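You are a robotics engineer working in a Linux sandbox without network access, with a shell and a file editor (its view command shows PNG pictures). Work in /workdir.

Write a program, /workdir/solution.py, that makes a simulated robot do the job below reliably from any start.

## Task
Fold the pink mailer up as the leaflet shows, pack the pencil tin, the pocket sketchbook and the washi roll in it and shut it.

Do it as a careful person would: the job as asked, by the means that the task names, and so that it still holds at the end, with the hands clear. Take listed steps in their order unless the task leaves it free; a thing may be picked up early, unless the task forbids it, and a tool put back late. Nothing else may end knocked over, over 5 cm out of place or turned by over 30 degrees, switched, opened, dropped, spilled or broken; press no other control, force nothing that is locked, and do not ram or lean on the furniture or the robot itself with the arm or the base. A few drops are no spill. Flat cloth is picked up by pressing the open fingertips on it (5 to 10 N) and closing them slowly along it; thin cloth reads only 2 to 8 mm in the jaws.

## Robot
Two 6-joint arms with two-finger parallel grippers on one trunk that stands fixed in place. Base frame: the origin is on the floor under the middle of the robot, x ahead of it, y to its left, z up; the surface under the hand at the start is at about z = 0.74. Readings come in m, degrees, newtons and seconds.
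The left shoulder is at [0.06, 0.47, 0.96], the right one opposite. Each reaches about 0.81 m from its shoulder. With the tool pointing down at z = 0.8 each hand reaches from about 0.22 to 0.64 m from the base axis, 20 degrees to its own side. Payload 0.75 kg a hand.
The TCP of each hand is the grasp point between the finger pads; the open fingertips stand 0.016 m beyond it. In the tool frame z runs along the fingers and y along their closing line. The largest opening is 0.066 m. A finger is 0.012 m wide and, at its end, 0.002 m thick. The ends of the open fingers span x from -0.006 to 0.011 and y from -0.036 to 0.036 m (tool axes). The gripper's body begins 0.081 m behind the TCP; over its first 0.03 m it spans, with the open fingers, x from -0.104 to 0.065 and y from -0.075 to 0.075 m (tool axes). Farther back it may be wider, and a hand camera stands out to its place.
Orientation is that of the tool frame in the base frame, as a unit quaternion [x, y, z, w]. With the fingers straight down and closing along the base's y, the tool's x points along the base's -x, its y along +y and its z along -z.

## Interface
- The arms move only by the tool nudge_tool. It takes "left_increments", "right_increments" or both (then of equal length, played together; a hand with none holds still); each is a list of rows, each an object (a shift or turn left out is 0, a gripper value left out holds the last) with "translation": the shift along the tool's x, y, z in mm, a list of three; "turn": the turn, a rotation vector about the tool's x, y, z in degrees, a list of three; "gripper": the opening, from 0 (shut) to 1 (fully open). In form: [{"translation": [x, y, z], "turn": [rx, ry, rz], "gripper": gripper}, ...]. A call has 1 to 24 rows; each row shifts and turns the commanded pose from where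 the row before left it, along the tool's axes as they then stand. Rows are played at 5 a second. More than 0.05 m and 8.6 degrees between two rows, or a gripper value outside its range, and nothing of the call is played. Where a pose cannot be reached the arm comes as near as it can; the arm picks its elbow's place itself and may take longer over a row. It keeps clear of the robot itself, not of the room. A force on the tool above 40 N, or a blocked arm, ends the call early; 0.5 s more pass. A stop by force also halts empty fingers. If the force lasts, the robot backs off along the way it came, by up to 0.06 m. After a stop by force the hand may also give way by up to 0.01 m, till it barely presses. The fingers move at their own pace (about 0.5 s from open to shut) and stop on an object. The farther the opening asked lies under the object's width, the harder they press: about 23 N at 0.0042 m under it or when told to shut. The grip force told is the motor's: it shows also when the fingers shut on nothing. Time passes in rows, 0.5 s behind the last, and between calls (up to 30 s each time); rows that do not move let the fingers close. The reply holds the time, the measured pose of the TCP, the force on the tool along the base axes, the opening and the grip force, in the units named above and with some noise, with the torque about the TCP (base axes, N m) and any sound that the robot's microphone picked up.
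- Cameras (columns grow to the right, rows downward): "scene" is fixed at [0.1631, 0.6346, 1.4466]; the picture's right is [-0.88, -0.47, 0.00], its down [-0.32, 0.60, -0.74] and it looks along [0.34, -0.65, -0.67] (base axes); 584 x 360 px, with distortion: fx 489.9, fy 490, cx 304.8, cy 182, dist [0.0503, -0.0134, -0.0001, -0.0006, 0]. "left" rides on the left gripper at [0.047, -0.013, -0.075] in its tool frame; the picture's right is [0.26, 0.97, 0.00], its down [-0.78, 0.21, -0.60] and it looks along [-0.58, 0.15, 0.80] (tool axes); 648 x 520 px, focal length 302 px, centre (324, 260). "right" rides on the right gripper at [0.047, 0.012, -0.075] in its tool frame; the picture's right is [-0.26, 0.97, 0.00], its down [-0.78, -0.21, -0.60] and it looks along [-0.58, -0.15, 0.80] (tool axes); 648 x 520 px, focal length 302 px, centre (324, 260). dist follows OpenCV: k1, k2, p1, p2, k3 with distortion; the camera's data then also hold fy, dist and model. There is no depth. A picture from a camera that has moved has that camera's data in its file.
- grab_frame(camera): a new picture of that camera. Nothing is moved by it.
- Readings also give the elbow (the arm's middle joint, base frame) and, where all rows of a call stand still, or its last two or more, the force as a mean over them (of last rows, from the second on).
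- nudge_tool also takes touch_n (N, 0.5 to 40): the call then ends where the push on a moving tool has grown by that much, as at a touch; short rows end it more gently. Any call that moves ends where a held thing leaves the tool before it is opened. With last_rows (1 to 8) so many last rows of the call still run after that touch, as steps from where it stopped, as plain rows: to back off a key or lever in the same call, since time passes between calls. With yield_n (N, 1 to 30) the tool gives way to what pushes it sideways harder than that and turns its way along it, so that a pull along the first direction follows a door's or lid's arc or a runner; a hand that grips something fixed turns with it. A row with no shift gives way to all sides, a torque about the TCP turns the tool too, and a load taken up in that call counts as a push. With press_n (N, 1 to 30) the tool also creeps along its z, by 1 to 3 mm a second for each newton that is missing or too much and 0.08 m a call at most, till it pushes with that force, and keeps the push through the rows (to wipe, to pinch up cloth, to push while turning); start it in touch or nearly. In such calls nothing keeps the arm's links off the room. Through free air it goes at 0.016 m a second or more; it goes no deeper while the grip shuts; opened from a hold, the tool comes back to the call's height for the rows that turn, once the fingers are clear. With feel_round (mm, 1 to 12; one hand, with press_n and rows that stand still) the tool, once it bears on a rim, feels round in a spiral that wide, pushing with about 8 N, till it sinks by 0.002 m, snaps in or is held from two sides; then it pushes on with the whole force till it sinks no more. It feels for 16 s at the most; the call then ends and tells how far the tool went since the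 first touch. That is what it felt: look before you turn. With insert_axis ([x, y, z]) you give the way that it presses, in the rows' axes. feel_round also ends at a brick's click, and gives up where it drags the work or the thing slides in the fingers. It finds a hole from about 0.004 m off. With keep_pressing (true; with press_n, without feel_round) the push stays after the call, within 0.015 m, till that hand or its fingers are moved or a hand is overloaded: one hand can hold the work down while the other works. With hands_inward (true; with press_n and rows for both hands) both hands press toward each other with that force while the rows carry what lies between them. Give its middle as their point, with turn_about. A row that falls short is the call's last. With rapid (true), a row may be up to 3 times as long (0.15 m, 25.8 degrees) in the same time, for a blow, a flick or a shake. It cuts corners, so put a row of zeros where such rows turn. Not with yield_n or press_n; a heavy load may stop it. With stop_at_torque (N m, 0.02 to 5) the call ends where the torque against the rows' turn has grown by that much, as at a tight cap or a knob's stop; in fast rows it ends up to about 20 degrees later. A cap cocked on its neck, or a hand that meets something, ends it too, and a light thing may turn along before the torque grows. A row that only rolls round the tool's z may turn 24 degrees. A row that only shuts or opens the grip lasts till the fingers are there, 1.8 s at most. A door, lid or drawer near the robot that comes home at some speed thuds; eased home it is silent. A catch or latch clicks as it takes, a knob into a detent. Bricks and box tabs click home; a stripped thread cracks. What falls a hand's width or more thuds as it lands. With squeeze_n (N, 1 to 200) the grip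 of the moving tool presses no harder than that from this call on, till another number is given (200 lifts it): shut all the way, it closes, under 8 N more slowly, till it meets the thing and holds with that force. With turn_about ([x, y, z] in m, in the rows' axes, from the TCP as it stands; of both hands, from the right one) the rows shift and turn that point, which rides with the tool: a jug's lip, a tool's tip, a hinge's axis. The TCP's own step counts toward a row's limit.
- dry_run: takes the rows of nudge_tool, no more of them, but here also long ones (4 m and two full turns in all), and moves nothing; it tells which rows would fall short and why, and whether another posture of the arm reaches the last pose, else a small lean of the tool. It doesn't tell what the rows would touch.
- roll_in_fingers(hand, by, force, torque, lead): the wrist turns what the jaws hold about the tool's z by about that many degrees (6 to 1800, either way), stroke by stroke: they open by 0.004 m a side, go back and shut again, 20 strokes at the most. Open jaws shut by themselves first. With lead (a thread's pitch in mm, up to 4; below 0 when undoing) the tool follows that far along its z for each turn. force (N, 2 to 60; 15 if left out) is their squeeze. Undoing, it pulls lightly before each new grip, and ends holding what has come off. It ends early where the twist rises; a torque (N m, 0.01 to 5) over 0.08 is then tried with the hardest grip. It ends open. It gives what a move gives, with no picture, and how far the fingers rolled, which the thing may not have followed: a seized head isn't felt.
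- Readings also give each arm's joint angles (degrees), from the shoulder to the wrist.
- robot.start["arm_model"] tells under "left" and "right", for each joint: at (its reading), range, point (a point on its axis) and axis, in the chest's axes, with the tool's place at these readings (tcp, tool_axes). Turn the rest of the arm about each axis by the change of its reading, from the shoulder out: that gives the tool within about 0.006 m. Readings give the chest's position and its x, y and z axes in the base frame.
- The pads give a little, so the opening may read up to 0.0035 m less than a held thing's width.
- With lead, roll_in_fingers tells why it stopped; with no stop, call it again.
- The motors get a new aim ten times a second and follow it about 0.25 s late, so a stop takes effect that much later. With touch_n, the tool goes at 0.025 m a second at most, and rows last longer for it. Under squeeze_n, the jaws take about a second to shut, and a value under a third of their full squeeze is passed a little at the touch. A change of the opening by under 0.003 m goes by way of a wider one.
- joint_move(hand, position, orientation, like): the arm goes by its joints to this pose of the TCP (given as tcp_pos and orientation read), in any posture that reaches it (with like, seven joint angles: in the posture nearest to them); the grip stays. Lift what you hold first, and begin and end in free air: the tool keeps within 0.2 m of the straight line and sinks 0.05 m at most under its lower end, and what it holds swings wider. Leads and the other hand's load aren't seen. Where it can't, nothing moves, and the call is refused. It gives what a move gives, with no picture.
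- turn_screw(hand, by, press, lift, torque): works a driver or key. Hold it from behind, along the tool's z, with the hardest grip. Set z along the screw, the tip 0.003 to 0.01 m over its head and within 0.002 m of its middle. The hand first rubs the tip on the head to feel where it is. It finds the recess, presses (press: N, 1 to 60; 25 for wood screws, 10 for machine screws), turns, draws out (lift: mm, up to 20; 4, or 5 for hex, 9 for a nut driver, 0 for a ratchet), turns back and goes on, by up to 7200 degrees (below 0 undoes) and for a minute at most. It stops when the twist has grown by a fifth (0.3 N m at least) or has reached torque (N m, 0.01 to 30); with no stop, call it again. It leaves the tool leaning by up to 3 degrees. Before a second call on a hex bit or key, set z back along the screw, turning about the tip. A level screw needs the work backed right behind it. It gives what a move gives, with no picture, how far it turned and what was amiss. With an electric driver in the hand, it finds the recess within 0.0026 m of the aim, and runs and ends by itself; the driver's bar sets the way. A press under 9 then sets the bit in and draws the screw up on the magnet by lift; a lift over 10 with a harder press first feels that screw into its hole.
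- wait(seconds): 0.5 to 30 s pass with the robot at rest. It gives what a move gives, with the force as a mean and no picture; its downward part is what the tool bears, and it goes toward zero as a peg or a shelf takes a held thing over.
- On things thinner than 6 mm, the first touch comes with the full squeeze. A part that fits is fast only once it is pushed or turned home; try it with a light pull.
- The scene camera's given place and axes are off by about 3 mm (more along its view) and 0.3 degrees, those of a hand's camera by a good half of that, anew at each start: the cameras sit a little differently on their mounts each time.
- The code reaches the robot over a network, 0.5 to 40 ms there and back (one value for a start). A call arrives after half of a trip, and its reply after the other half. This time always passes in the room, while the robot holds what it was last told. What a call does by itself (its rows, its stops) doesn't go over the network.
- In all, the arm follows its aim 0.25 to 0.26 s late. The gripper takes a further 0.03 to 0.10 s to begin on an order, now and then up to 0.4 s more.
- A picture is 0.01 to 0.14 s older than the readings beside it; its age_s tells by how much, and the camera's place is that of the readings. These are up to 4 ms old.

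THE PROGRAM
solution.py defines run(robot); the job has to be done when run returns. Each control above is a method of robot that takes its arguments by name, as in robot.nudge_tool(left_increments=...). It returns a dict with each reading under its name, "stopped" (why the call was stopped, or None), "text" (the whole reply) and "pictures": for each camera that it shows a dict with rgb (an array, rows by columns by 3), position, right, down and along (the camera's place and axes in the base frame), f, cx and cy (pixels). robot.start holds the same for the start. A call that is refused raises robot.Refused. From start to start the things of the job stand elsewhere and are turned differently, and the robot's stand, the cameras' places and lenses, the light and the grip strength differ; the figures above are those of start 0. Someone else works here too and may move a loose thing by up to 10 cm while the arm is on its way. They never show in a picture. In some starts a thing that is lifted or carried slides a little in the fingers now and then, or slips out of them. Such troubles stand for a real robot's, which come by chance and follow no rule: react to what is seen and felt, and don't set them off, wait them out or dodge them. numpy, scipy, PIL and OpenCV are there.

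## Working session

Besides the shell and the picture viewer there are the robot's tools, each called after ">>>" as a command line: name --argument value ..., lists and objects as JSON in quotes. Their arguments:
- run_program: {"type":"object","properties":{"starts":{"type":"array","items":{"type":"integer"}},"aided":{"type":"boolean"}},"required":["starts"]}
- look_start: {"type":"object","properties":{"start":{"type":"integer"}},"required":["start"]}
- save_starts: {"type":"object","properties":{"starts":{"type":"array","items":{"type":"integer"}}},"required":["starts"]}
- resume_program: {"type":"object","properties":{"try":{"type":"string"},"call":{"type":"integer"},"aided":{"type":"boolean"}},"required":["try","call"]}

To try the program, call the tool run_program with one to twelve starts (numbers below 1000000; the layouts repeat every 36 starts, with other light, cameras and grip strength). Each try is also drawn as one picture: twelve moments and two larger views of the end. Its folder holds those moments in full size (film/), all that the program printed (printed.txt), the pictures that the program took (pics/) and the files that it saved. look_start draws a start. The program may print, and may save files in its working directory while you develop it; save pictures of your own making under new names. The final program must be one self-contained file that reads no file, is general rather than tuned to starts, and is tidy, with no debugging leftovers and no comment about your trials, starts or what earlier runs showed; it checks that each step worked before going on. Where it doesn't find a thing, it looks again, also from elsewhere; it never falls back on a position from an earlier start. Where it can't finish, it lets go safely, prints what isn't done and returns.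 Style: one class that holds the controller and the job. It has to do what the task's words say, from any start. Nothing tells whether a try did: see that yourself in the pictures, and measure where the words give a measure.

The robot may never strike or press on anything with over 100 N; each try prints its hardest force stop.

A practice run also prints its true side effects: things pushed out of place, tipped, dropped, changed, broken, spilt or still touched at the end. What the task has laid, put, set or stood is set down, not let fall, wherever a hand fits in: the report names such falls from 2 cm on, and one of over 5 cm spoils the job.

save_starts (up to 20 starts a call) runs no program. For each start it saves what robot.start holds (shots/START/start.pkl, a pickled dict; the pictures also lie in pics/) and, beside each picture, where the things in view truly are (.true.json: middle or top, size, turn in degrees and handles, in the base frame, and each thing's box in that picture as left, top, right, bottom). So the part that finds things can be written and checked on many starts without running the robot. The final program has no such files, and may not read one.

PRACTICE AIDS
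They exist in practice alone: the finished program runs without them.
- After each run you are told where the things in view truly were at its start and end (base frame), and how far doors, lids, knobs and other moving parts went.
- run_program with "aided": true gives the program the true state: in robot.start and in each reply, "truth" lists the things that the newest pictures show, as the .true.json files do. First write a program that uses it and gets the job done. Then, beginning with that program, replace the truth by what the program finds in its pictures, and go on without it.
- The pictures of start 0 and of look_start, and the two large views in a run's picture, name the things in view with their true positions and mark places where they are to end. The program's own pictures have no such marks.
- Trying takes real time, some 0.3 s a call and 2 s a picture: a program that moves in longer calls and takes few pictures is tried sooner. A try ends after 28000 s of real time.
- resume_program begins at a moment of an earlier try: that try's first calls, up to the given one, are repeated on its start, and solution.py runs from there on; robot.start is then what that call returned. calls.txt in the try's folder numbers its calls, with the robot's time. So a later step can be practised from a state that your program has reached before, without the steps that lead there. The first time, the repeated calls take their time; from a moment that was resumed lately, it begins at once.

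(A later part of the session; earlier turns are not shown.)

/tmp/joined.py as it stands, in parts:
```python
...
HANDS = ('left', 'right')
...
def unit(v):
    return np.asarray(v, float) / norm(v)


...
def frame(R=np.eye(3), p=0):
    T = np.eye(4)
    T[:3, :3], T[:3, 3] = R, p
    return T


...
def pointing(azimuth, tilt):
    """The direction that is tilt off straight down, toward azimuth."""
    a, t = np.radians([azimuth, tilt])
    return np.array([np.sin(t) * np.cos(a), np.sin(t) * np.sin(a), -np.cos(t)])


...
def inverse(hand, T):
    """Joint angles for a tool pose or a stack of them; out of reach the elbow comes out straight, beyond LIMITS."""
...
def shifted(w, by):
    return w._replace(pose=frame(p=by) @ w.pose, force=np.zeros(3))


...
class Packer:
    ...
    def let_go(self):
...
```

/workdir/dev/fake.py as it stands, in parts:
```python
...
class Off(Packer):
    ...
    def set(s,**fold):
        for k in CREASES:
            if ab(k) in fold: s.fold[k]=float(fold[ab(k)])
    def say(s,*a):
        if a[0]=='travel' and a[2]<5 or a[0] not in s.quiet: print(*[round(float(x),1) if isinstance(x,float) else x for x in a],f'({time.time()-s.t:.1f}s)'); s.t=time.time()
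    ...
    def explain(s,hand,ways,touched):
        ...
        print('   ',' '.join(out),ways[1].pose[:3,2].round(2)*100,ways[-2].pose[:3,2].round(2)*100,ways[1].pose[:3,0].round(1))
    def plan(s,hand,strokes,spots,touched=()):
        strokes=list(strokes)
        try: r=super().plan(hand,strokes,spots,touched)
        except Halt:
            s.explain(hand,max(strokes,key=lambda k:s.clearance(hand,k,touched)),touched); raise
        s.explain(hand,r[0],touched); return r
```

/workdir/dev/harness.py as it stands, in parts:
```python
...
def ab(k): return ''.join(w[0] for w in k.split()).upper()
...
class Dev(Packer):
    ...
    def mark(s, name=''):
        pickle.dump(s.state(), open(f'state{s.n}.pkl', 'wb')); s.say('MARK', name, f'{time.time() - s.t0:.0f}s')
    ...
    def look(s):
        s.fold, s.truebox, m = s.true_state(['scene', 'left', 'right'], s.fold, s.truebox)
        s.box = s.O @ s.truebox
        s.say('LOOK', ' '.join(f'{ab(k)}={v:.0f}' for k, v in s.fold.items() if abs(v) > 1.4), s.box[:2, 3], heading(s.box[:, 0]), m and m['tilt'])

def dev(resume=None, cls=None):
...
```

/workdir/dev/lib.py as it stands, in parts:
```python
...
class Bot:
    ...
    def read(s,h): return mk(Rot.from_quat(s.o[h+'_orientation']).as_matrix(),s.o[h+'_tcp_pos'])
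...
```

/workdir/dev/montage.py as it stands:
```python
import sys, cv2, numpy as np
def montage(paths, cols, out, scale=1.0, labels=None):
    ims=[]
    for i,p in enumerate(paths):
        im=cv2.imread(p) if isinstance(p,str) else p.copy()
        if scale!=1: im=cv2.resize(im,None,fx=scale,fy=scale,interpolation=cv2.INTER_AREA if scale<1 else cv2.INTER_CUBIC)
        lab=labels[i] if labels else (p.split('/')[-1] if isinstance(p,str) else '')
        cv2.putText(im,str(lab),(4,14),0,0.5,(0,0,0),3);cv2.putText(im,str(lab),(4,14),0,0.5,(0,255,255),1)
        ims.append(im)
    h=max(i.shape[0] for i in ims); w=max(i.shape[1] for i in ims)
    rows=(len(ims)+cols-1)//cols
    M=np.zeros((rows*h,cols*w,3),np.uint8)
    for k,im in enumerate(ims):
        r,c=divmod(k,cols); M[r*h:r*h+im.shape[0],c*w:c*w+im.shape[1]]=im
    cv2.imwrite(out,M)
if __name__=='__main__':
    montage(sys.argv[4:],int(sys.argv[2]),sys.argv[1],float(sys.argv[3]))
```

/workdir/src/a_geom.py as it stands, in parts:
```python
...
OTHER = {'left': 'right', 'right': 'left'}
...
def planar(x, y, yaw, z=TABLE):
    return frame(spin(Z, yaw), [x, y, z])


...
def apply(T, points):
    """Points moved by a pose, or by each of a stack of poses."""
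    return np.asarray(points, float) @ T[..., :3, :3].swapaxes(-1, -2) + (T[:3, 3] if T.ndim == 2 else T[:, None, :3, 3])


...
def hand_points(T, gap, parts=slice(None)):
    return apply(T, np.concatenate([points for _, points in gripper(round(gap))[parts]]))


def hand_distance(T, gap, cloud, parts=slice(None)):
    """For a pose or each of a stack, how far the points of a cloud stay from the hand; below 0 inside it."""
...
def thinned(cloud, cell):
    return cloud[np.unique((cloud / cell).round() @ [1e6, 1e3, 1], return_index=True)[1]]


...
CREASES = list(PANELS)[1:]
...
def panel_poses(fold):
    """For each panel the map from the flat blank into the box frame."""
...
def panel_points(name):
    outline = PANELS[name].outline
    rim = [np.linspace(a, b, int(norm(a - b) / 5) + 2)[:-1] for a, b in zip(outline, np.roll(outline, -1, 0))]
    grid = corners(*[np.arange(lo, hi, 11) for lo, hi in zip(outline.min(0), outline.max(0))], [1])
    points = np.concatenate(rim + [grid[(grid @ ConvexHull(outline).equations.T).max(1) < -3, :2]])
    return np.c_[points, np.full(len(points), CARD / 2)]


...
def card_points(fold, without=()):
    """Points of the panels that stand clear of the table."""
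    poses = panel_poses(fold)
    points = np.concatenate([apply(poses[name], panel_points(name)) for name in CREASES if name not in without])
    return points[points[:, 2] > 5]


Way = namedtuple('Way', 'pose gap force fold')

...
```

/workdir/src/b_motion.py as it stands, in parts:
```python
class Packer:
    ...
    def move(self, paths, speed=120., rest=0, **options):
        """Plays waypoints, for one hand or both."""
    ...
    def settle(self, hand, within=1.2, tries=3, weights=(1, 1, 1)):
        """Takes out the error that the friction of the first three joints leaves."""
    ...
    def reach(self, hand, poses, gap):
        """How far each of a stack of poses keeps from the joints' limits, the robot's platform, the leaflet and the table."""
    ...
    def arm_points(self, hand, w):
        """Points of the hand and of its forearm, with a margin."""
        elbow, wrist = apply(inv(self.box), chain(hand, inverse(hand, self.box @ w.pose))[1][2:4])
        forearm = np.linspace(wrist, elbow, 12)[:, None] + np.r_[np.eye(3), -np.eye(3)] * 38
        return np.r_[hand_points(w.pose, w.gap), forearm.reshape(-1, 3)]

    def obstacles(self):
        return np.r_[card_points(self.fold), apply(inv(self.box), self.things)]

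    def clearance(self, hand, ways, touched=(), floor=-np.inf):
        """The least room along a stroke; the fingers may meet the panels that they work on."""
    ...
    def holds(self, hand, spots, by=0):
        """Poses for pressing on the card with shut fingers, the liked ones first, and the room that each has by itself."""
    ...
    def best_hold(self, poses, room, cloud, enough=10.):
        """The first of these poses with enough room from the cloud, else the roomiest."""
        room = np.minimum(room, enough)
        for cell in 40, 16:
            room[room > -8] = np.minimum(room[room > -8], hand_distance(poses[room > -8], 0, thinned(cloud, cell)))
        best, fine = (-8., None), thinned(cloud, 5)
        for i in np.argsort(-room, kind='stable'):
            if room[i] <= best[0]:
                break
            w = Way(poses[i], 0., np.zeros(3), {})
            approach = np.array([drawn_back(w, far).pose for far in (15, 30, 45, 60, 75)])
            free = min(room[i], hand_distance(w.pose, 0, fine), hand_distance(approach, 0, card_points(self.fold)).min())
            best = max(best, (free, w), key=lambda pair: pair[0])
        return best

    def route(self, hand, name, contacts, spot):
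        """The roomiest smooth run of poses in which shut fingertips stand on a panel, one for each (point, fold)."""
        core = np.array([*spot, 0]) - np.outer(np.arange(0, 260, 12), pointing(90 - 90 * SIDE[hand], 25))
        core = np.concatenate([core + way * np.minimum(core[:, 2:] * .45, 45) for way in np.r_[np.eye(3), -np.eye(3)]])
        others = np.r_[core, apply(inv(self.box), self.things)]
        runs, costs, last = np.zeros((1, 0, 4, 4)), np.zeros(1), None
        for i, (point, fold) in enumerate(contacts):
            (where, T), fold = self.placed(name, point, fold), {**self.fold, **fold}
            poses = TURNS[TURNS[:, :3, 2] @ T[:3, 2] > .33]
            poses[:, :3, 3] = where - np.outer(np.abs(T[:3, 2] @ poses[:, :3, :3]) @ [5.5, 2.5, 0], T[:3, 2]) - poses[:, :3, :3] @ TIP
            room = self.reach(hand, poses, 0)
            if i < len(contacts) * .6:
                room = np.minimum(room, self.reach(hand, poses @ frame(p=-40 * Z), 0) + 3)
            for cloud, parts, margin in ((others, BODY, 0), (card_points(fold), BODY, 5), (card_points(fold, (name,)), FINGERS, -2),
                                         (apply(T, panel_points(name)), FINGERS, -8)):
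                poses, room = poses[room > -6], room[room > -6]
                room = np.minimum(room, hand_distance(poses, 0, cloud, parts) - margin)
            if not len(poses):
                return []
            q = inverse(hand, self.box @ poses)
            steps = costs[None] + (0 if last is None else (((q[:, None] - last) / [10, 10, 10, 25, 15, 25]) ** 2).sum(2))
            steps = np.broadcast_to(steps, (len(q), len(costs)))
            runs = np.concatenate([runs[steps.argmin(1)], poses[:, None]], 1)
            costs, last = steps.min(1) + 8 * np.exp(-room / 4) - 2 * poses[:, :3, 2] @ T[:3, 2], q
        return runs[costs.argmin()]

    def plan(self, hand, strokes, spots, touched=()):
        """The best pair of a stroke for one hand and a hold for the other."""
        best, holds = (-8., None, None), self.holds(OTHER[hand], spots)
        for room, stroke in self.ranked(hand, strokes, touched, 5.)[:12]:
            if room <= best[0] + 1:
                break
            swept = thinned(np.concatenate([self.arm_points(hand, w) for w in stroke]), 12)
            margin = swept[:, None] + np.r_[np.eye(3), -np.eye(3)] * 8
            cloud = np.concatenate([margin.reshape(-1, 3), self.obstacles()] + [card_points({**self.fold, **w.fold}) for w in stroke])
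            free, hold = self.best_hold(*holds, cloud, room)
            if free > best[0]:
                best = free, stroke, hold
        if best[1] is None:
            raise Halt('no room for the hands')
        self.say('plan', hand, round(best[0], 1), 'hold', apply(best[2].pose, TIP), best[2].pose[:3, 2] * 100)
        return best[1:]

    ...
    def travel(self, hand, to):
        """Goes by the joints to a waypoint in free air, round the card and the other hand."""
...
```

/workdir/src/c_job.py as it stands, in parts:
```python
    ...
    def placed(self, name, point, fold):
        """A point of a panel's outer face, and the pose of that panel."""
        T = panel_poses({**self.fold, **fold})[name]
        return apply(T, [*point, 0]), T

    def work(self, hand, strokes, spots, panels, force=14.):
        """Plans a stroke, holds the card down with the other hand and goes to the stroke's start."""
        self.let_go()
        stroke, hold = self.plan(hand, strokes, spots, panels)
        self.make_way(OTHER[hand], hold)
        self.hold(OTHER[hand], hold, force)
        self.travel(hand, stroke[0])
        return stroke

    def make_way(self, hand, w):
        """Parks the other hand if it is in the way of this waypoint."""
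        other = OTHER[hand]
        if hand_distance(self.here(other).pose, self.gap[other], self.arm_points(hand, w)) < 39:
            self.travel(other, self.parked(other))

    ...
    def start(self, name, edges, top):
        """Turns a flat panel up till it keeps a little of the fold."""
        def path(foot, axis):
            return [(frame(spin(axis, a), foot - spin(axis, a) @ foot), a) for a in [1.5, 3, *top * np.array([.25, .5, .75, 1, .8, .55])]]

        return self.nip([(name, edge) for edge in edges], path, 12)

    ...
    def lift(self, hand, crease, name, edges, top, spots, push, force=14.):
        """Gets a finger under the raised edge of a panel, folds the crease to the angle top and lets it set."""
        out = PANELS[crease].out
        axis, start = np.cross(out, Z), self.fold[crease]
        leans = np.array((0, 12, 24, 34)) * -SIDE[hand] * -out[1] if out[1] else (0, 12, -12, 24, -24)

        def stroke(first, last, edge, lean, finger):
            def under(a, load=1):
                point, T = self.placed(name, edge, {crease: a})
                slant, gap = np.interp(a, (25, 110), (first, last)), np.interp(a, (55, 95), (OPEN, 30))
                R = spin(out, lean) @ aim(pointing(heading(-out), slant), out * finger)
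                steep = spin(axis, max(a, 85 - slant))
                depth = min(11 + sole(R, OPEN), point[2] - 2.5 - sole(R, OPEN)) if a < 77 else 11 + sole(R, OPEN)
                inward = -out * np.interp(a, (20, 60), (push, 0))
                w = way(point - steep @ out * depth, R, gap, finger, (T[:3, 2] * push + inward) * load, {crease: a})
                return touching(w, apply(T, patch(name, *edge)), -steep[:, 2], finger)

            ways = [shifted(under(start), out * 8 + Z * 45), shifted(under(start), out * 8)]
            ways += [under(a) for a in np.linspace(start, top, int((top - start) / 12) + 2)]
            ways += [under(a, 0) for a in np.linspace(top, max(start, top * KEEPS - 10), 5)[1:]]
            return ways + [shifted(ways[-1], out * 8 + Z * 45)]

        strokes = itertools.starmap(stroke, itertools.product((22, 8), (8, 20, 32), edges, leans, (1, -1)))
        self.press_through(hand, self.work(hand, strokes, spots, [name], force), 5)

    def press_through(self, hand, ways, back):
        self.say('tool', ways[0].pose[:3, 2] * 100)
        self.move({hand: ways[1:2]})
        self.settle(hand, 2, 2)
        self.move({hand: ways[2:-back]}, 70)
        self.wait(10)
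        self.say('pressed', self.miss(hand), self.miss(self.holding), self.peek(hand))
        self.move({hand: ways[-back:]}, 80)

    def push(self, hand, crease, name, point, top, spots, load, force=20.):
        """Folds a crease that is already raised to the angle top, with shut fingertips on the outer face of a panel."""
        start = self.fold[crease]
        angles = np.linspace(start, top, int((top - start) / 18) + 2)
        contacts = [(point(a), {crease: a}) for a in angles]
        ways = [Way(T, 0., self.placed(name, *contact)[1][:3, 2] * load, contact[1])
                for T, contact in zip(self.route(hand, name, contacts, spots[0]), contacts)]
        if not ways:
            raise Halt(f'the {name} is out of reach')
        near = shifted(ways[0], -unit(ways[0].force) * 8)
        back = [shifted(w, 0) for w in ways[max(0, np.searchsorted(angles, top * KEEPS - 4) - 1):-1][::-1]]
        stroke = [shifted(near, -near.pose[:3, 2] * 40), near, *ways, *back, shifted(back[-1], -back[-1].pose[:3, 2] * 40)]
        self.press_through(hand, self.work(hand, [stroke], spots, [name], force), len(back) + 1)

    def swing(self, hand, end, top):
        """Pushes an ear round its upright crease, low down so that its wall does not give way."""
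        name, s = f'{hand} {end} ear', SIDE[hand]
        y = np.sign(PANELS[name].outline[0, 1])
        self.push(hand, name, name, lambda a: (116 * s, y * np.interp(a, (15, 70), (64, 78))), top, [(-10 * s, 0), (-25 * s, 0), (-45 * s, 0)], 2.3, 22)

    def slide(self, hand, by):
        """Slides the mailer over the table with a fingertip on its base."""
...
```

>>> resume_program --try "040_start29" --call 153 --aided true

```text
start 29: the program ran to its end; ended at 327 s after 36 calls; force stops 0; side effects: none; picture: runs/044_start29/film.png
truly, at the start (base frame, m): pink mailer middle [0.366, -0.065, 0.741], turned -102.0 degrees; pencil tin middle [0.52, 0.273, 0.754], turned -90.0 degrees; pink mailer inside top [0.37, -0.066, 0.743], turned -102.0 degrees; pocket sketchbook middle [0.367, 0.285, 0.754], turned -11.0 degrees; washi roll middle [0.445, 0.279, 0.754], turned -95.0 degrees; pink mailer front wall middle [0.286, -0.048, 0.741], turned to 0.0 degrees (shut 90.0, open 0.0); pink mailer back wall middle [0.448, -0.083, 0.741], turned to -0.0 degrees (shut 90.0, open 0.0); pink mailer right outer wall middle [0.342, -0.178, 0.741], turned to -0.0 degrees (shut 90.0, open 0.0); pink mailer right front ear middle [0.265, -0.148, 0.741], turned to -0.0 degrees (shut 90.0, open 0.0); order board middle [0.445, 0.279, 0.745], turned -95.0 degrees; pink mailer left front ear middle [0.308, 0.052, 0.741], turned to -0.0 degrees (shut 90.0, open 0.0); pink mailer left outer wall middle [0.39, 0.047, 0.741], turned to -0.0 degrees (shut 90.0, open 0.0); pink mailer right back ear middle [0.425, -0.182, 0.741], turned to 0.0 degrees (shut 90.0, open 0.0); pink mailer right wall top middle [0.335, -0.212, 0.741], turned to -0.0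 degrees (shut 90.0, open 0.0); pink mailer left back ear middle [0.468, 0.018, 0.741], turned to 0.0 degrees (shut 90.0, open 0.0); pink mailer left wall top middle [0.398, 0.081, 0.741], turned to -0.0 degrees (shut 90.0, open 0.0)
truly, at the end (base frame, m): pink mailer middle [0.389, -0.103, 0.741], turned -90.0 degrees; pencil tin middle [0.52, 0.273, 0.754], turned -90.0 degrees; pink mailer inside top [0.393, -0.103, 0.743], turned -90.0 degrees; pocket sketchbook middle [0.367, 0.285, 0.754], turned -11.0 degrees; washi roll middle [0.445, 0.279, 0.754], turned -95.0 degrees; pink mailer left lid wing middle [0.465, -0.008, 0.848], turned to 1.2 degrees (shut 90.0, open 0.0); pink mailer left back ear middle [0.453, 0.0, 0.768], turned to -0.4 degrees (shut 90.0, open 0.0); pink mailer lid middle [0.466, -0.103, 0.848], turned to 28.2 degrees (shut 90.0, open 0.0); pink mailer front wall middle [0.336, -0.104, 0.773], turned to 87.3 degrees (shut 90.0, open 0.0); pink mailer left outer wall middle [0.388, 0.012, 0.742], turned to 0.2 degrees (shut 90.0, open 0.0); pink mailer left front ear middle [0.33, -0.002, 0.771], turned to -12.8 degrees (shut 90.0, open 0.0); pink mailer back wall middle [0.454, -0.103, 0.77], turned to 64.0 degrees (shut 90.0, open 0.0); pink mailer right front ear middle [0.331, -0.206, 0.771], turned to -12.8 degrees (shut 90.0, open 0.0); pink mailer left wall top middle [0.388, 0.047, 0.742], turned to 0.8 degrees (shut 90.0, open 0.0); pink mailer tuck flap middle [0.463, -0.103, 0.926], turned to 0.2 degrees (shut 90.0, open 0.0); pink mailer left inner wall middle [0.388, 0.08, 0.748], turned to 11.1 degrees (shut 90.0, open 0.0)
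truly, parts that move: pink mailer front wall turns from 90 (shut) to 0 (open) degrees: 0 at the start, 0 to 147.2 on the way, 87.3 at the end; pink mailer back wall turns from 90 (shut) to 0 (open) degrees: -0 at the start, -0 to 82 on the way, 64 at the end; pink mailer right outer wall turns from 90 (shut) to 0 (open) degrees: -0 at the start, -0 to 0.8 on the way, 0.1 at the end; pink mailer right front ear turns from 90 (shut) to 0 (open) degrees: -0 at the start, -28.3 to 0.1 on the way, -12.8 at the end; pink mailer left front ear turns from 90 (shut) to 0 (open) degrees: -0 at the start, -28.3 to 0.1 on the way, -12.8 at the end; pink mailer left outer wall turns from 90 (shut) to 0 (open) degrees: -0 at the start, -0.2 to 0.9 on the way, 0.2 at the end; pink mailer right back ear turns from 90 (shut) to 0 (open) degrees: 0 at the start, -1 to 0 on the way, -1 at the end; pink mailer right wall top turns from 90 (shut) to 0 (open) degrees: -0 at the start, -0.2 to -0 on the way, -0.2 at the end
```

```bash
cd /workdir; ./o | grep -v -e travel -e force
```

```text
153 plan right 5.0 hold [-138. -10. 5.2] [ 39.3 10.5 -91.4]
158 tool [-38.6 -31.5 -86.7]
164 pressed [ 1.1 -2.1 -1.3] [-0.8 0.3 -1.2] L=20 LBE=-7 LWT=1 RLW=24 | -0 -1 -0.0 t0
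170 LOOK FW=15 BW=82 L=9 LIW=11 RLW=18 RIW=14 [389.6 -94.3] -88.8 0
170 MARK 49s
170 plan right -0.4 hold [-65. 25. 3.5] [ 13.4 3.6 -99. ]
177 tool [ 0. 37.5 -92.7]
183 pressed [-0.5 -1. -0.9] [-4.6 5.3 -1. ] FW=147 BW=46 L=51 LFE=-28 LLW=3 RFE=-28 | 4 1 -0.3 t0
189 LOOK FW=87 BW=64 L=28 LFE=-13 LIW=11 RFE=-13 RLW=18 RIW=14 [390. -97.9] -89.3 0
189 MARK 103s
189 orkdir/dev/harness.py", line 77, in run
 try: f(d)
 File "solution.py", line 10, in run
 s.swing(side,end,120); s.let_go(); s.look(); s.mark()
 File "/tmp/joined.py", line 700, in swing
 self.push(hand, name, name, lambda a: (116 * s, y * np.interp(a, (15, 70), (64, 78))), top, [(-10 * s, 0), (-25 * s, 0), (-45 * s, 0)], 2.3, 22)
 File "/tmp/joined.py", line 694, in push
 File "/tmp/joined.py", line 585, in work
 stroke, hold = self.plan(hand, strokes, spots, panels)
 File "/tmp/joined.py", line 522, in plan
 raise Halt('no room for the hands')
RuntimeError: no room for the hands

189 MARK end 104s
```

```bash
cd /workdir; python - <<'E'
import sys,glob,cv2
sys.path.insert(0,'dev')
from montage import montage
fs=sorted(glob.glob('runs/044_start29/film/*.png'))[6:12]
ims=[cv2.resize(cv2.imread(f)[70:330,170:470],None,fx=1.6,fy=1.6) for f in fs]
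montage(ims,3,'view/a.png',1,[f[-10:] for f in fs])
E
```

```text
(no output)
```

View /workdir/view/a.png

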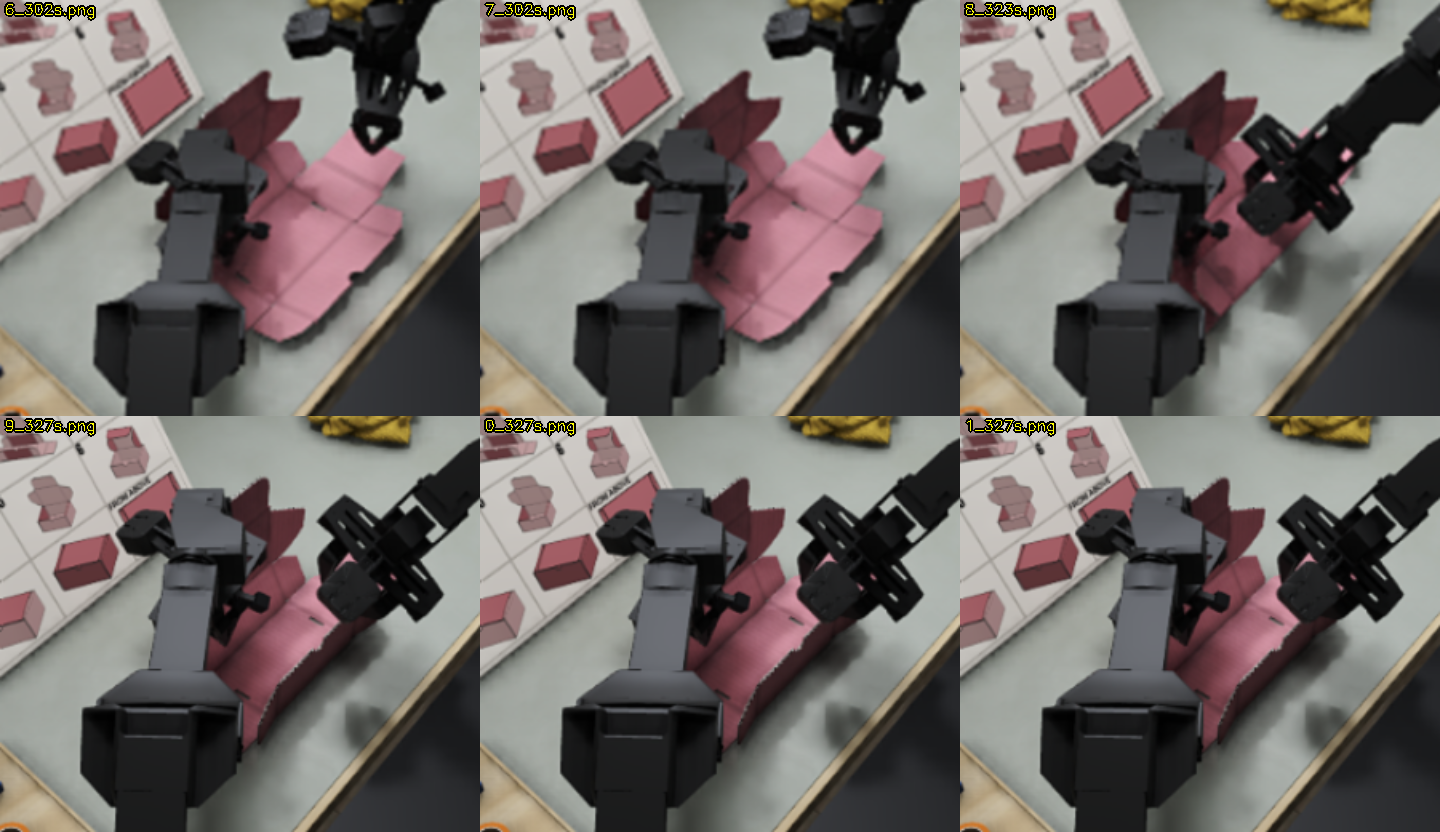

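```bash
cd /workdir; python - <<'E'
s=open('src/a_geom.py').read()
s=s.replace("""Way = namedtuple(""","""def widened(cloud, by):
    \"\"\"A cloud with a margin, which may differ from point to point.\"\"\"
    return np.concatenate([cloud + step * by for step in np.r_[np.eye(3), -np.eye(3)]])


@by_fold
def card_shell(fold):
    \"\"\"The panels with a margin that grows with the height, as the doubt about their place does.\"\"\"
    points = card_points(fold)
    return thinned(np.r_[points, widened(points, np.clip(points[:, 2:] / 5 - 10, 0, 14))], 7)


Way = namedtuple(""")
open('src/a_geom.py','w').write(s)
s=open('src/b_motion.py').read()
s=s.replace("""        forearm = np.linspace(wrist, elbow, 12)[:, None] + np.r_[np.eye(3), -np.eye(3)] * 38
        return np.r_[hand_points(w.pose, w.gap), forearm.reshape(-1, 3)]""","""        return np.r_[hand_points(w.pose, w.gap), widened(np.linspace(wrist, elbow, 12), 38)]""")
s=s.replace("return np.r_[card_points(self.fold), apply","return np.r_[card_shell(self.fold), apply")
s=s.replace("hand_distance(approach, 0, card_points(self.fold))","hand_distance(approach, 0, card_shell(self.fold))")
s=s.replace("""            margin = swept[:, None] + np.r_[np.eye(3), -np.eye(3)] * 8
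            cloud = np.concatenate([margin.reshape(-1, 3), self.obstacles()] + [card_points({**self.fold, **w.fold}) for w in stroke])""",
"""            cloud = np.concatenate([widened(swept, 8), self.obstacles()] + [card_points({**self.fold, **w.fold}) for w in stroke])""")
s=s.replace("""        core = np.concatenate([core + way * np.minimum(core[:, 2:] * .45, 45) for way in np.r_[np.eye(3), -np.eye(3)]])
        others = np.r_[core, apply""","""        others = np.r_[widened(core, np.minimum(core[:, 2:] * .45, 45)), apply""")
open('src/b_motion.py','w').write(s)
s=open('dev/fake.py').read()
s=s.replace("s.explain(hand,r[0],touched); return r","""s.explain(hand,r[0],touched)
        H=r[1].pose; t=[(s.reach(OTHER[hand],H[None],0)[0],'reach'),(hand_distance(H,0,widened(np.concatenate([s.arm_points(hand,w) for w in r[0]]),8)),'hand'),(hand_distance(H,0,card_shell(s.fold)),'shell')]
        for n in CREASES: t.append((min(hand_distance(H,0,(lambda c:c[c[:,2]>5])(apply(panel_poses({**s.fold,**w.fold})[n],panel_points(n)))) for w in r[0]),ab(n)))
        print('      holder',['%.0f:%s'%x for x in sorted(t)[:4]],H[:3,0].round(1)); return r""")
open('dev/fake.py','w').write(s)
E
cd dev; cat > t21.py <<'E'
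from fake import *
for spots in ([(-25,25)],[(-45,25)],[(-65,25)],[(-65,30)],[(-55,30)],[(-95,25)]):
    s=Off(planar(390,-94,-89),RIW=15,LIW=15,RLW=17,FW=15,BW=82,L=9)
    s.explain=lambda *a:0
    try: s.lift('right','front wall','front wall',[(24,-114.3),(44,-114.3),(62,-114.3)],144,spots,3,22)
    except Halt as e: print(e)
E
time python t21.py | grep -v travel| cut -c1-190
```

```text
no room for the hands
no room for the hands
plan right -5.5 hold [-65.   25.    6.1] [ 71.8  19.2 -66.9] (3.3s)
      holder ['-5:LFE', '-5:shell', '-2:reach', '-1:LLW'] [0.  1.  0.3]
plan right -6.6 hold [-65.   30.    6.1] [ 71.8  19.2 -66.9] (2.3s)
      holder ['-6:shell', '-5:LLW', '-2:reach', '-2:LFE'] [0.  1.  0.3]
no room for the hands
plan right 4.7 hold [-95.   25.    5.6] [ 62.1  16.6 -76.6] (1.8s)
      holder ['5:reach', '5:shell', '5:LFE', '5:LIW'] [-0.  -1.  -0.2]
real	0m22.329s
user	0m20.139s
sys	0m0.200s
```

```bash
cd /workdir; cat > solution.py <<'E'
import sys; sys.path.insert(0,'/workdir/dev')
from harness import *
def job(s):
    s.lift('right','front wall','front wall',[(24,-114.3),(44,-114.3),(62,-114.3)],144,[(-25,30),(-45,30),(-60,25)],3,22); s.let_go(); s.look(); s.mark()
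    s.fold['front wall']=max(s.fold['front wall'],70)
    s.lift('right','back wall','right lid wing',[(86,202.7)],150,[(-138,-10),(-138,5)],1.,20); s.let_go(); s.look(); s.mark()
    s.fold['back wall']=max(s.fold['back wall'],70)
    for end,side in itertools.product(('front','back'),HANDS[::-1]):
        s.swing(side,end,120); s.let_go(); s.look(); s.mark()
run=dev(('040_start29',153))(job)
E
cd dev; cat > t21.py <<'E'
from fake import *
s=Off(planar(390,-94,-89),RIW=15,LIW=15,RLW=17,FW=15,BW=47)
s.lift('right','front wall','front wall',[(24,-114.3),(44,-114.3),(62,-114.3)],144,[(-25,30),(-45,30),(-60,25)],3,22); s.set(FW=85,LFE=-8,RFE=-8)
s.lift('right','back wall','right lid wing',[(86,202.7)],150,[(-138,-10),(-138,5)],1.,20); s.set(BW=82,L=9)
for end,side in itertools.product(('front','back'),HANDS[::-1]):
        try: s.swing(side,end,120)
        except Halt as e: print(e)
        s.fold[f'{side} {end} ear']=70.
E
time python t21.py | grep -v travel| cut -c1-190
```

```text
plan right 5.0 hold [-45.   30.    6.6] [ 64.3   0.  -76.6] (2.2s)
    18:reach4 8:reach4 16:reach4 21:reach4 24:reach4 26:reach4 28:reach4 30:reach4 31:reach4 33:reach4 35:reach4 35:reach1 33:reach1 32:reach1 34:reach1 35:BBW 32:reach4 30:reach4 35:BBW [  
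      holder ['6:shell', '7:LIW', '8:LFE', '8:LLW'] [ 0.7 -0.4  0.6]
plan right 5.0 hold [-138.  -10.    6.] [ 53.    0.  -84.8] (1.2s)
    7:reach4 12:FL 11:FL 11:FL 10:FL 10:FL 10:FL 10:FL 10:FL 10:FL 10:FL 10:FL 10:FL 10:FL 10:FL 10:FL 15:FTF [-39. -32. -87.] [-40. -22. -89.] [-0.9  0.   0.4]
      holder ['6:LLW', '10:LIW', '10:shell', '14:reach'] [-0.8  0.4 -0.5]
plan right -1.1 hold [-10.    0.    4.9] [ 35.2  20.3 -91.4] (0.9s)
    -1:reach5 -0:reach3 1:reach5 12:reach3 15:reach3 17:reach3 18:reach4 16:reach4 17:BRIW 16:reach4 9:FFW 16:reach4 17:BRIW 16:reach4 18:reach4 16:reach4 [-66.  48. -57.] [-58.  42. -69.] [
      holder ['5:shell', '7:FW', '9:LFE', '11:reach'] [0.  1.  0.2]
plan left -1.0 hold [10.   0.   4.9] [-35.2  20.3 -91.4] (1.2s)
    -1:reach5 11:reach5 17:reach5 15:reach5 13:reach5 13:reach4 14:reach4 10:reach4 8:reach4 9:FFW 14:FFW 9:FFW 8:reach4 10:reach4 14:reach4 17:reach4 [ 15.  45. -88.] [ 23.  41. -88.] [0.9 
      holder ['1:shell', '1:RFE', '3:reach', '7:FW'] [-0.   1.   0.2]
plan right 3.6 hold [-25.    0.    4.9] [ 35.2  20.3 -91.4] (0.8s)
    9:reach4 10:reach1 11:reach1 13:reach1 12:BTF 10:BRIW 11:BRIW 8:BRLW 5:BRLW 4:BRLW 5:BRLW 8:BRLW 11:BRIW 10:BRIW 18:reach4 [-48. -53. -69.] [-66. -48. -57.] [ 0.7  0.2 -0.7]
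      holder ['6:LFE', '6:shell', '11:FW', '14:reach'] [0.  1.  0.2]
plan left -3.7 hold [10.   0.   4.5] [-39.3  10.5 -91.4] (0.9s)
    -2:reach1 -4:reach1 -1:reach1 4:BLLW 8:reach1 10:BLLW 7:BLIW 9:BLLW 9:BLIW 4:BLLW 9:BLIW 9:BLLW 7:BLIW 10:BLLW 16:reach1 [ 66. -48. -57.] [ 75. -33. -57.] [ 0.1  0.8 -0.6]
      holder ['-1:shell', '1:reach', '2:RFE', '8:RLW'] [0.  1.  0.1]
real	0m8.721s
user	0m8.350s
sys	0m0.212s
```

>>> resume_program --try "040_start29" --call 153 --aided true

```text
start 29: the program ran to its end; ended at 322 s after 33 calls; force stops 0; side effects: none; picture: runs/045_start29/film.png
truly, at the start (base frame, m): pink mailer middle [0.366, -0.065, 0.741], turned -102.0 degrees; pencil tin middle [0.52, 0.273, 0.754], turned -90.0 degrees; pink mailer inside top [0.37, -0.066, 0.743], turned -102.0 degrees; pocket sketchbook middle [0.367, 0.285, 0.754], turned -11.0 degrees; washi roll middle [0.445, 0.279, 0.754], turned -95.0 degrees; pink mailer front wall middle [0.286, -0.048, 0.741], turned to 0.0 degrees (shut 90.0, open 0.0); pink mailer back wall middle [0.448, -0.083, 0.741], turned to -0.0 degrees (shut 90.0, open 0.0); pink mailer right outer wall middle [0.342, -0.178, 0.741], turned to -0.0 degrees (shut 90.0, open 0.0); pink mailer right front ear middle [0.265, -0.148, 0.741], turned to -0.0 degrees (shut 90.0, open 0.0); order board middle [0.445, 0.279, 0.745], turned -95.0 degrees; pink mailer left front ear middle [0.308, 0.052, 0.741], turned to -0.0 degrees (shut 90.0, open 0.0); pink mailer left outer wall middle [0.39, 0.047, 0.741], turned to -0.0 degrees (shut 90.0, open 0.0); pink mailer right back ear middle [0.425, -0.182, 0.741], turned to 0.0 degrees (shut 90.0, open 0.0); pink mailer right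 wall top middle [0.335, -0.212, 0.741], turned to -0.0 degrees (shut 90.0, open 0.0); pink mailer left back ear middle [0.468, 0.018, 0.741], turned to 0.0 degrees (shut 90.0, open 0.0); pink mailer left wall top middle [0.398, 0.081, 0.741], turned to -0.0 degrees (shut 90.0, open 0.0)
truly, at the end (base frame, m): pink mailer middle [0.39, -0.099, 0.742], turned -88.0 degrees; pencil tin middle [0.52, 0.273, 0.754], turned -90.0 degrees; pink mailer inside top [0.394, -0.099, 0.743], turned -88.0 degrees; pocket sketchbook middle [0.367, 0.285, 0.754], turned -11.0 degrees; washi roll middle [0.445, 0.279, 0.754], turned -95.0 degrees; pink mailer right lid wing middle [0.447, -0.192, 0.854], turned to 18.4 degrees (shut 90.0, open 0.0); pink mailer left inner wall middle [0.384, 0.084, 0.748], turned to 11.1 degrees (shut 90.0, open 0.0); pink mailer left wall top middle [0.385, 0.05, 0.742], turned to 0.9 degrees (shut 90.0, open 0.0); pink mailer left lid wing middle [0.448, -0.002, 0.854], turned to 0.1 degrees (shut 90.0, open 0.0); pink mailer left front ear middle [0.325, 0.001, 0.77], turned to -7.3 degrees (shut 90.0, open 0.0); pink mailer tuck flap middle [0.452, -0.097, 0.931], turned to 0.3 degrees (shut 90.0, open 0.0); pink mailer left outer wall middle [0.386, 0.016, 0.742], turned to -0.0 degrees (shut 90.0, open 0.0); pink mailer left back ear middle [0.443, 0.005, 0.771], turned to -1.0 degrees (shut 90.0, open 0.0); pink mailer lid middle [0.451, -0.098, 0.854], turned to 7.1 degrees (shut 90.0, open 0.0); pink mailer right back ear middle [0.449, -0.2, 0.771], turned to -1.0 degrees (shut 90.0, open 0.0); pink mailer front wall middle [0.331, -0.101, 0.772], turned to 75.3 degrees (shut 90.0, open 0.0)
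truly, parts that move: pink mailer front wall turns from 90 (shut) to 0 (open) degrees: 0 at the start, 0 to 143.7 on the way, 75.3 at the end; pink mailer back wall turns from 90 (shut) to 0 (open) degrees: -0 at the start, -0 to 81.9 on the way, 81.8 at the end; pink mailer right outer wall turns from 90 (shut) to 0 (open) degrees: -0 at the start, -0 to 0.1 on the way, 0 at the end; pink mailer right front ear turns from 90 (shut) to 0 (open) degrees: -0 at the start, -20 to 0.1 on the way, -7.4 at the end; pink mailer left front ear turns from 90 (shut) to 0 (open) degrees: -0 at the start, -20 to 0.1 on the way, -7.3 at the end; pink mailer left outer wall turns from 90 (shut) to 0 (open) degrees: -0 at the start, -0.1 to 0.2 on the way, -0 at the end; pink mailer right back ear turns from 90 (shut) to 0 (open) degrees: 0 at the start, -1 to 0.3 on the way, -1 at the end; pink mailer right wall top turns from 90 (shut) to 0 (open) degrees: -0 at the start, -0.2 to -0 on the way, -0.2 at the end
```

```bash
cd /workdir; ./o | grep -v -e travel -e force
```

```text
153 plan right 5.0 hold [-45. 30. 6.6] [ 64.3 0. -76.6]
158 tool [ 0. 37.5 -92.7]
162 pressed [-1.3 0.1 -1.1] [-0. 2.5 -0.8] FW=144 LFE=-20 RFE=-20 | 0 2 1.1 t0
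168 LOOK FW=85 BW=47 LFE=-7 LIW=11 RFE=-7 RLW=18 RIW=14 [391.7 -94.4] -88.1 0
168 MARK 45s
168 plan right 5.0 hold [-138. -10. 5.2] [ 39.3 10.5 -91.4]
174 tool [-38.6 -31.6 -86.7]
180 pressed [-0.3 1.8 2. ] [-1.8 -0.1 -1.1] FW=76 L=18 LBE=-7 LWT=1 | -0 0 0.3 t0
186 LOOK FW=75 BW=82 L=7 LFE=-7 LIW=11 RFE=-7 RLW=18 RIW=14 [391. -93.9] -88.0 0
186 MARK 94s
186 workdir/dev/harness.py", line 77, in run
 try: f(d)
 File "solution.py", line 9, in job
 s.swing(side,end,120); s.let_go(); s.look(); s.mark()
 File "/tmp/joined.py", line 709, in swing
 self.push(hand, name, name, lambda a: (116 * s, y * np.interp(a, (15, 70), (64, 78))), top, [(-10 * s, 0), (-25 * s, 0), (-45 * s, 0)], 2.3, 22)
 File "/tmp/joined.py", line 703, in push
 File "/tmp/joined.py", line 594, in work
 stroke, hold = self.plan(hand, strokes, spots, panels)
 File "/tmp/joined.py", line 531, in plan
 raise Halt('no room for the hands')
RuntimeError: no room for the hands

186 MARK end 95s
```

```bash
cd /workdir/dev; cat > t21.py <<'E'
from fake import *
s=Off(planar(391,-94,-88),RIW=14,LIW=11,RLW=18,FW=75,BW=82,L=7,LFE=-7,RFE=-7)
for end,side in itertools.product(('front','back'),HANDS[::-1]):
        try: s.swing(side,end,120)
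        except Halt as e: print(e)
        s.fold[f'{side} {end} ear']=70.
E
time python t21.py | grep -v travel| cut -c1-220; python - <<'E'
import pickle
s=pickle.load(open('/workdir/shots/29/start.pkl','rb'))
print([j['range'] for j in s['arm_model']['right']['joints']] if 'joints' in s['arm_model']['right'] else s['arm_model']['right'])
E
```

```text
    -4:reach4 15:reach4 14:reach4 14:reach4 11:reach5 14:reach5 11:FFW 11:reach4 10:BRLW 12:BRLW 13:reach4 12:BRLW 10:BRLW 11:reach4 11:FFW 23:reach4 [ -6.  60. -80.] [ -8.  72. -69.] [ 0.1 -0.8 -0.6]
no room for the hands
plan left -5.6 hold [10.   0.   4.5] [-39.3  10.5 -91.4] (1.6s)
    -6:reach1 14:reach1 8:FFW 6:FFW 11:FFW 16:FFW 11:reach4 12:reach4 10:reach4 10:reach4 8:BLLW 10:reach4 10:reach4 12:reach4 11:reach4 13:reach4 [-19.  57. -80.] [ 30.  52. -80.] [-0.2 -0.8 -0.5]
      holder ['-1:reach', '1:shell', '1:RFE', '9:RLW'] [0.  1.  0.1]
plan right 2.7 hold [-10.    0.    5.3] [ 35.2  20.3 -91.4] (0.6s)
    8:reach4 9:reach1 10:reach1 12:reach1 10:BTF 11:BRIW 11:BRIW 8:BRLW 6:BRLW 3:BRIW 6:BRLW 8:BRLW 11:BRIW 11:BRIW 17:reach4 [-48. -53. -69.] [-66. -48. -57.] [ 0.7  0.2 -0.7]
      holder ['5:shell', '8:LFE', '11:reach', '11:FW'] [0.5 0.8 0.4]
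plan left -2.6 hold [10.   0.   4.5] [-39.3  10.5 -91.4] (0.9s)
    -0:reach1 -3:reach1 -0:reach1 6:reach1 8:reach1 9:BLLW 9:FLLW 9:BLLW 10:BLIW 5:BLLW 10:BLIW 9:BLLW 9:FLLW 9:BLLW 17:reach1 [ 66. -48. -57.] [ 75. -33. -57.] [-0.3  0.6 -0.8]
      holder ['-1:reach', '1:shell', '1:RFE', '9:RLW'] [0.  1.  0.1]
{'at': [54.21, 27.03, 0.0, 63.29, 0.03, 90.67, 53.95], 'range': [[-175.0, 175.0], [-104.0, 70.0], [0.0, 0.0], [2.0, 178.0], [-175.0, 175.0], [-105.0, 126.0], [-175.0, 175.0]], 'point': [[0.06, -0.47, -0.0481], [0.06, -0.47, 0.0], [0.06, -0.47, 0.0], [0.1708, -0.3164, 0.2402], [0.2877, -0.1541, 0.239], [0.3462, -0.073, 0.2385], [0.3451, -0.0745, 0.1337]], 'axis': [[0.0, 0.0, 1.0], [-0.8111, 0.5848, 0.0], [0.0, 0.0, 0.0], [-0.8111, 0.5848, 0.0], [0.5848, 0.8111, -0.0056], [-0.8111, 0.5848, 0.0006], [-0.0106, -0.0137, -0.9999]], 'slides': [False, False, False, False, False, False, False], 'tcp': [0.3442, -0.0758, 0.0387], 'tool_axes': [[-0.9999, -0.0036, 0.0098], [-0.0037, 0.9999, -0.0137], [-0.0098, -0.0137, -0.9999]]}
real	0m5.170s
user	0m4.277s
sys	0m0.199s
```

```bash
cd /workdir; python - <<'E'
s=open('src/b_motion.py').read()
i,j=s.index("    def route("),s.index("    def plan(")
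s=s[:i]+'''    def route(self, hand, name, contacts, others):
        """The roomiest smooth run of poses in which shut fingertips stand on a panel, one for each (point, fold)."""
        runs, costs, last = np.zeros((1, 0, 4, 4)), np.zeros(1), None
        for i, (point, fold) in enumerate(contacts):
            (where, T), fold = self.placed(name, point, fold), {**self.fold, **fold}
            poses = TURNS[TURNS[:, :3, 2] @ T[:3, 2] > .33]
            poses[:, :3, 3] = where - np.outer(np.abs(T[:3, 2] @ poses[:, :3, :3]) @ [5.5, 2.5, 0], T[:3, 2]) - poses[:, :3, :3] @ TIP
            room = self.reach(hand, poses, 0)
            if i < len(contacts) * .6:
                room = np.minimum(room, self.reach(hand, frame(p=-8 * (i == 0) * T[:3, 2]) @ poses @ frame(p=-35 * Z), 0) + 2)
            for cloud, parts, margin in ((others, BODY, 0), (card_points(fold), BODY, 5), (card_points(fold, (name,)), FINGERS, -2),
                                         (apply(T, panel_points(name)), FINGERS, -8)):
                poses, room = poses[room > -6], room[room > -6]
                room = np.minimum(room, hand_distance(poses, 0, cloud, parts) - margin)
            if not len(poses):
                raise Halt(f'the {name} is out of reach')
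            q = inverse(hand, self.box @ poses)
            steps = costs + (((q[:, None] - (q[:, None] if last is None else last)) / [10, 10, 10, 25, 15, 25]) ** 2).sum(2)
            runs = np.concatenate([runs[steps.argmin(1)], poses[:, None]], 1)
            costs, last = steps.min(1) + 8 * np.exp(-room / 4) - 2 * poses[:, :3, 2] @ T[:3, 2], q
        return runs[costs.argmin()]

'''+s[j:]
open('src/b_motion.py','w').write(s)
s=open('src/c_job.py').read()
i,j=s.index("    def work("),s.index("    def make_way(")
s=s[:i]+'''    def work(self, hand, stroke, hold, force):
        """Holds the card down with the other hand and goes to the start of a stroke."""
        self.let_go()
        self.make_way(OTHER[hand], hold)
        self.hold(OTHER[hand], hold, force)
        self.travel(hand, stroke[0])
        self.move({hand: stroke[1:2]})
        self.settle(hand, 2, 2)

'''+s[j:]
s=s.replace("self.press_through(hand, self.work(hand, strokes, spots, [name], force), 5)","self.press_through(hand, *self.plan(hand, strokes, spots, [name]), force, 5)")
s=s.replace("""    def press_through(self, hand, ways, back):
        self.say('tool', ways[0].pose[:3, 2] * 100)
        self.move({hand: ways[1:2]})
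        self.settle(hand, 2, 2)
""","""    def press_through(self, hand, ways, hold, force, back):
        self.say('tool', ways[0].pose[:3, 2] * 100)
        self.work(hand, ways, hold, force)
""")
s=s.replace("""        self.move({hand: ways[-back:]}, 80)
""","""        self.move({hand: ways[-back:]}, 80)
        self.let_go()
""")
i,j=s.index("        ways = [Way(T, 0., self.placed"),s.index("    def swing(")
s=s[:i]+'''        places = [self.placed(name, *contact) for contact in contacts]
        arm = np.concatenate([where - np.outer(np.arange(90, 220, 20), pointing(90 + 90 * SIDE[hand], 35)) for where, _ in places])
        cloud = np.concatenate([widened(arm, 70), self.obstacles()] + [card_points({**self.fold, **fold}) for _, fold in contacts])
        room, hold = self.best_hold(*self.holds(OTHER[hand], spots), cloud, 6)
        if hold is None:
            raise Halt('no room to hold the mailer')
        self.say('hold', round(room), apply(hold.pose, TIP), hold.pose[:3, 2] * 100)
        others = np.r_[thinned(widened(self.arm_points(OTHER[hand], hold), 8), 12), apply(inv(self.box), self.things)]
        ways = [Way(pose, 0., T[:3, 2] * load, fold)
                for pose, (_, T), (_, fold) in zip(self.route(hand, name, contacts, others), places, contacts)]
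        near = shifted(ways[0], -unit(ways[0].force) * 8)
        back = [shifted(w, 0) for w in ways[max(0, np.searchsorted(angles, top * KEEPS - 4) - 1):-1][::-1]]
        stroke = [shifted(near, -near.pose[:3, 2] * 35), near, *ways, *back, shifted(back[-1], -back[-1].pose[:3, 2] * 35)]
        self.press_through(hand, stroke, hold, force, len(back) + 1)

'''+s[j:]
open('src/c_job.py','w').write(s)
s=open('dev/fake.py').read()
i=s.index("    def plan(")
s=s[:i]+'''    def plan(s,hand,strokes,spots,touched=()):
        strokes=list(strokes)
        try: return super().plan(hand,strokes,spots,touched)
        except Halt:
            s.explain(hand,max(strokes,key=lambda k:s.clearance(hand,k,touched)),touched); raise
    def work(s,hand,ways,hold,force):
        touched=[k for w in ways for k in w.fold]+['right lid wing']*('back wall' in ways[3].fold)+[f'{h} inner wall' for h in HANDS if f'{h} outer wall' in ways[3].fold]
        s.explain(hand,ways,touched)
        H=hold.pose; t=[(s.reach(OTHER[hand],H[None],0)[0],'reach'),(hand_distance(H,0,widened(np.concatenate([s.arm_points(hand,w) for w in ways]),8)),'hand'),(hand_distance(H,0,card_shell(s.fold)),'shell')]
        for n in CREASES: t.append((min(hand_distance(H,0,(lambda c:c[c[:,2]>5])(apply(panel_poses({**s.fold,**w.fold})[n],panel_points(n)))) for w in ways),ab(n)))
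        print('      holder',['%.0f:%s'%x for x in sorted(t)[:4]],H[:3,0].round(1)); super().work(hand,ways,hold,force)
'''
open('dev/fake.py','w').write(s)
E
cd dev; time python t21.py | cut -c1-220
```

```text
hold 6 [-10.    0.    4.9] [ 35.2  20.3 -91.4] (0.5s)
    0:reach4 17:FFW 17:FFW 10:reach5 11:reach5 14:reach5 11:FFW 11:reach4 10:BRLW 12:BRLW 13:reach4 12:BRLW 10:BRLW 11:reach4 11:FFW 23:reach4 [  6.  60. -80.] [ -8.  72. -69.] [-0.1 -0.8 -0.6]
      holder ['11:reach', '11:shell', '15:LLW', '15:L'] [0.  1.  0.2]
hold 6 [10.   0.   4.1] [-17.7  21.1 -96.1] (1.8s)
    -8:reach1 10:reach1 18:reach1 20:reach4 12:reach4 14:reach4 10:reach5 14:reach4 13:reach4 7:reach3 7:reach4 7:reach3 13:reach4 14:reach4 10:reach5 10:reach5 [  6.  60. -80.] [ 41.  71. -57.] [-0.1 -0.8 -0.6]
      holder ['-6:hand', '5:shell', '7:FW', '8:RFE'] [0.5 0.9 0.1]
travel left 4 3 13 (0.7s)
hold 6 [-25.    0.    5.2] [ 10.5  39.3 -91.4] (0.3s)
    8:reach1 9:reach1 10:reach1 12:reach1 10:BTF 11:BRIW 11:BRIW 8:BRLW 6:BRLW 3:BRIW 6:BRLW 8:BRLW 11:BRIW 11:BRIW 17:reach1 [-48. -53. -69.] [-66. -48. -57.] [ 0.7  0.2 -0.7]
      holder ['6:reach', '7:shell', '7:LFE', '9:FW'] [0.  0.9 0.4]
hold 6 [10.   0.   5.2] [-10.5  39.3 -91.4] (0.9s)
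    -0:reach1 -3:reach1 -0:reach1 6:reach1 8:reach1 9:BLLW 9:FLLW 9:BLLW 10:BLIW 5:BLLW 10:BLIW 9:BLLW 9:FLLW 9:BLLW 16:reach1 [ 66. -48. -57.] [ 75. -33. -57.] [-0.3  0.6 -0.8]
      holder ['6:RFE', '6:shell', '9:FW', '11:reach'] [-0.   0.9  0.4]
real	0m6.155s
user	0m4.430s
sys	0m0.189s
```

```bash
cd /workdir; cat > solution.py <<'E'
import sys; sys.path.insert(0,'/workdir/dev')
from harness import *
def job(s):
    s.slide('left',np.array([392,-50])-s.box[:2,3]); s.look(); s.mark()
    for end,side in itertools.product(('front','back'),HANDS[::-1]):
        s.swing(side,end,120); s.look(); s.mark()
run=dev(('045_start29',186))(job)
E
```

```text
(no output)
```

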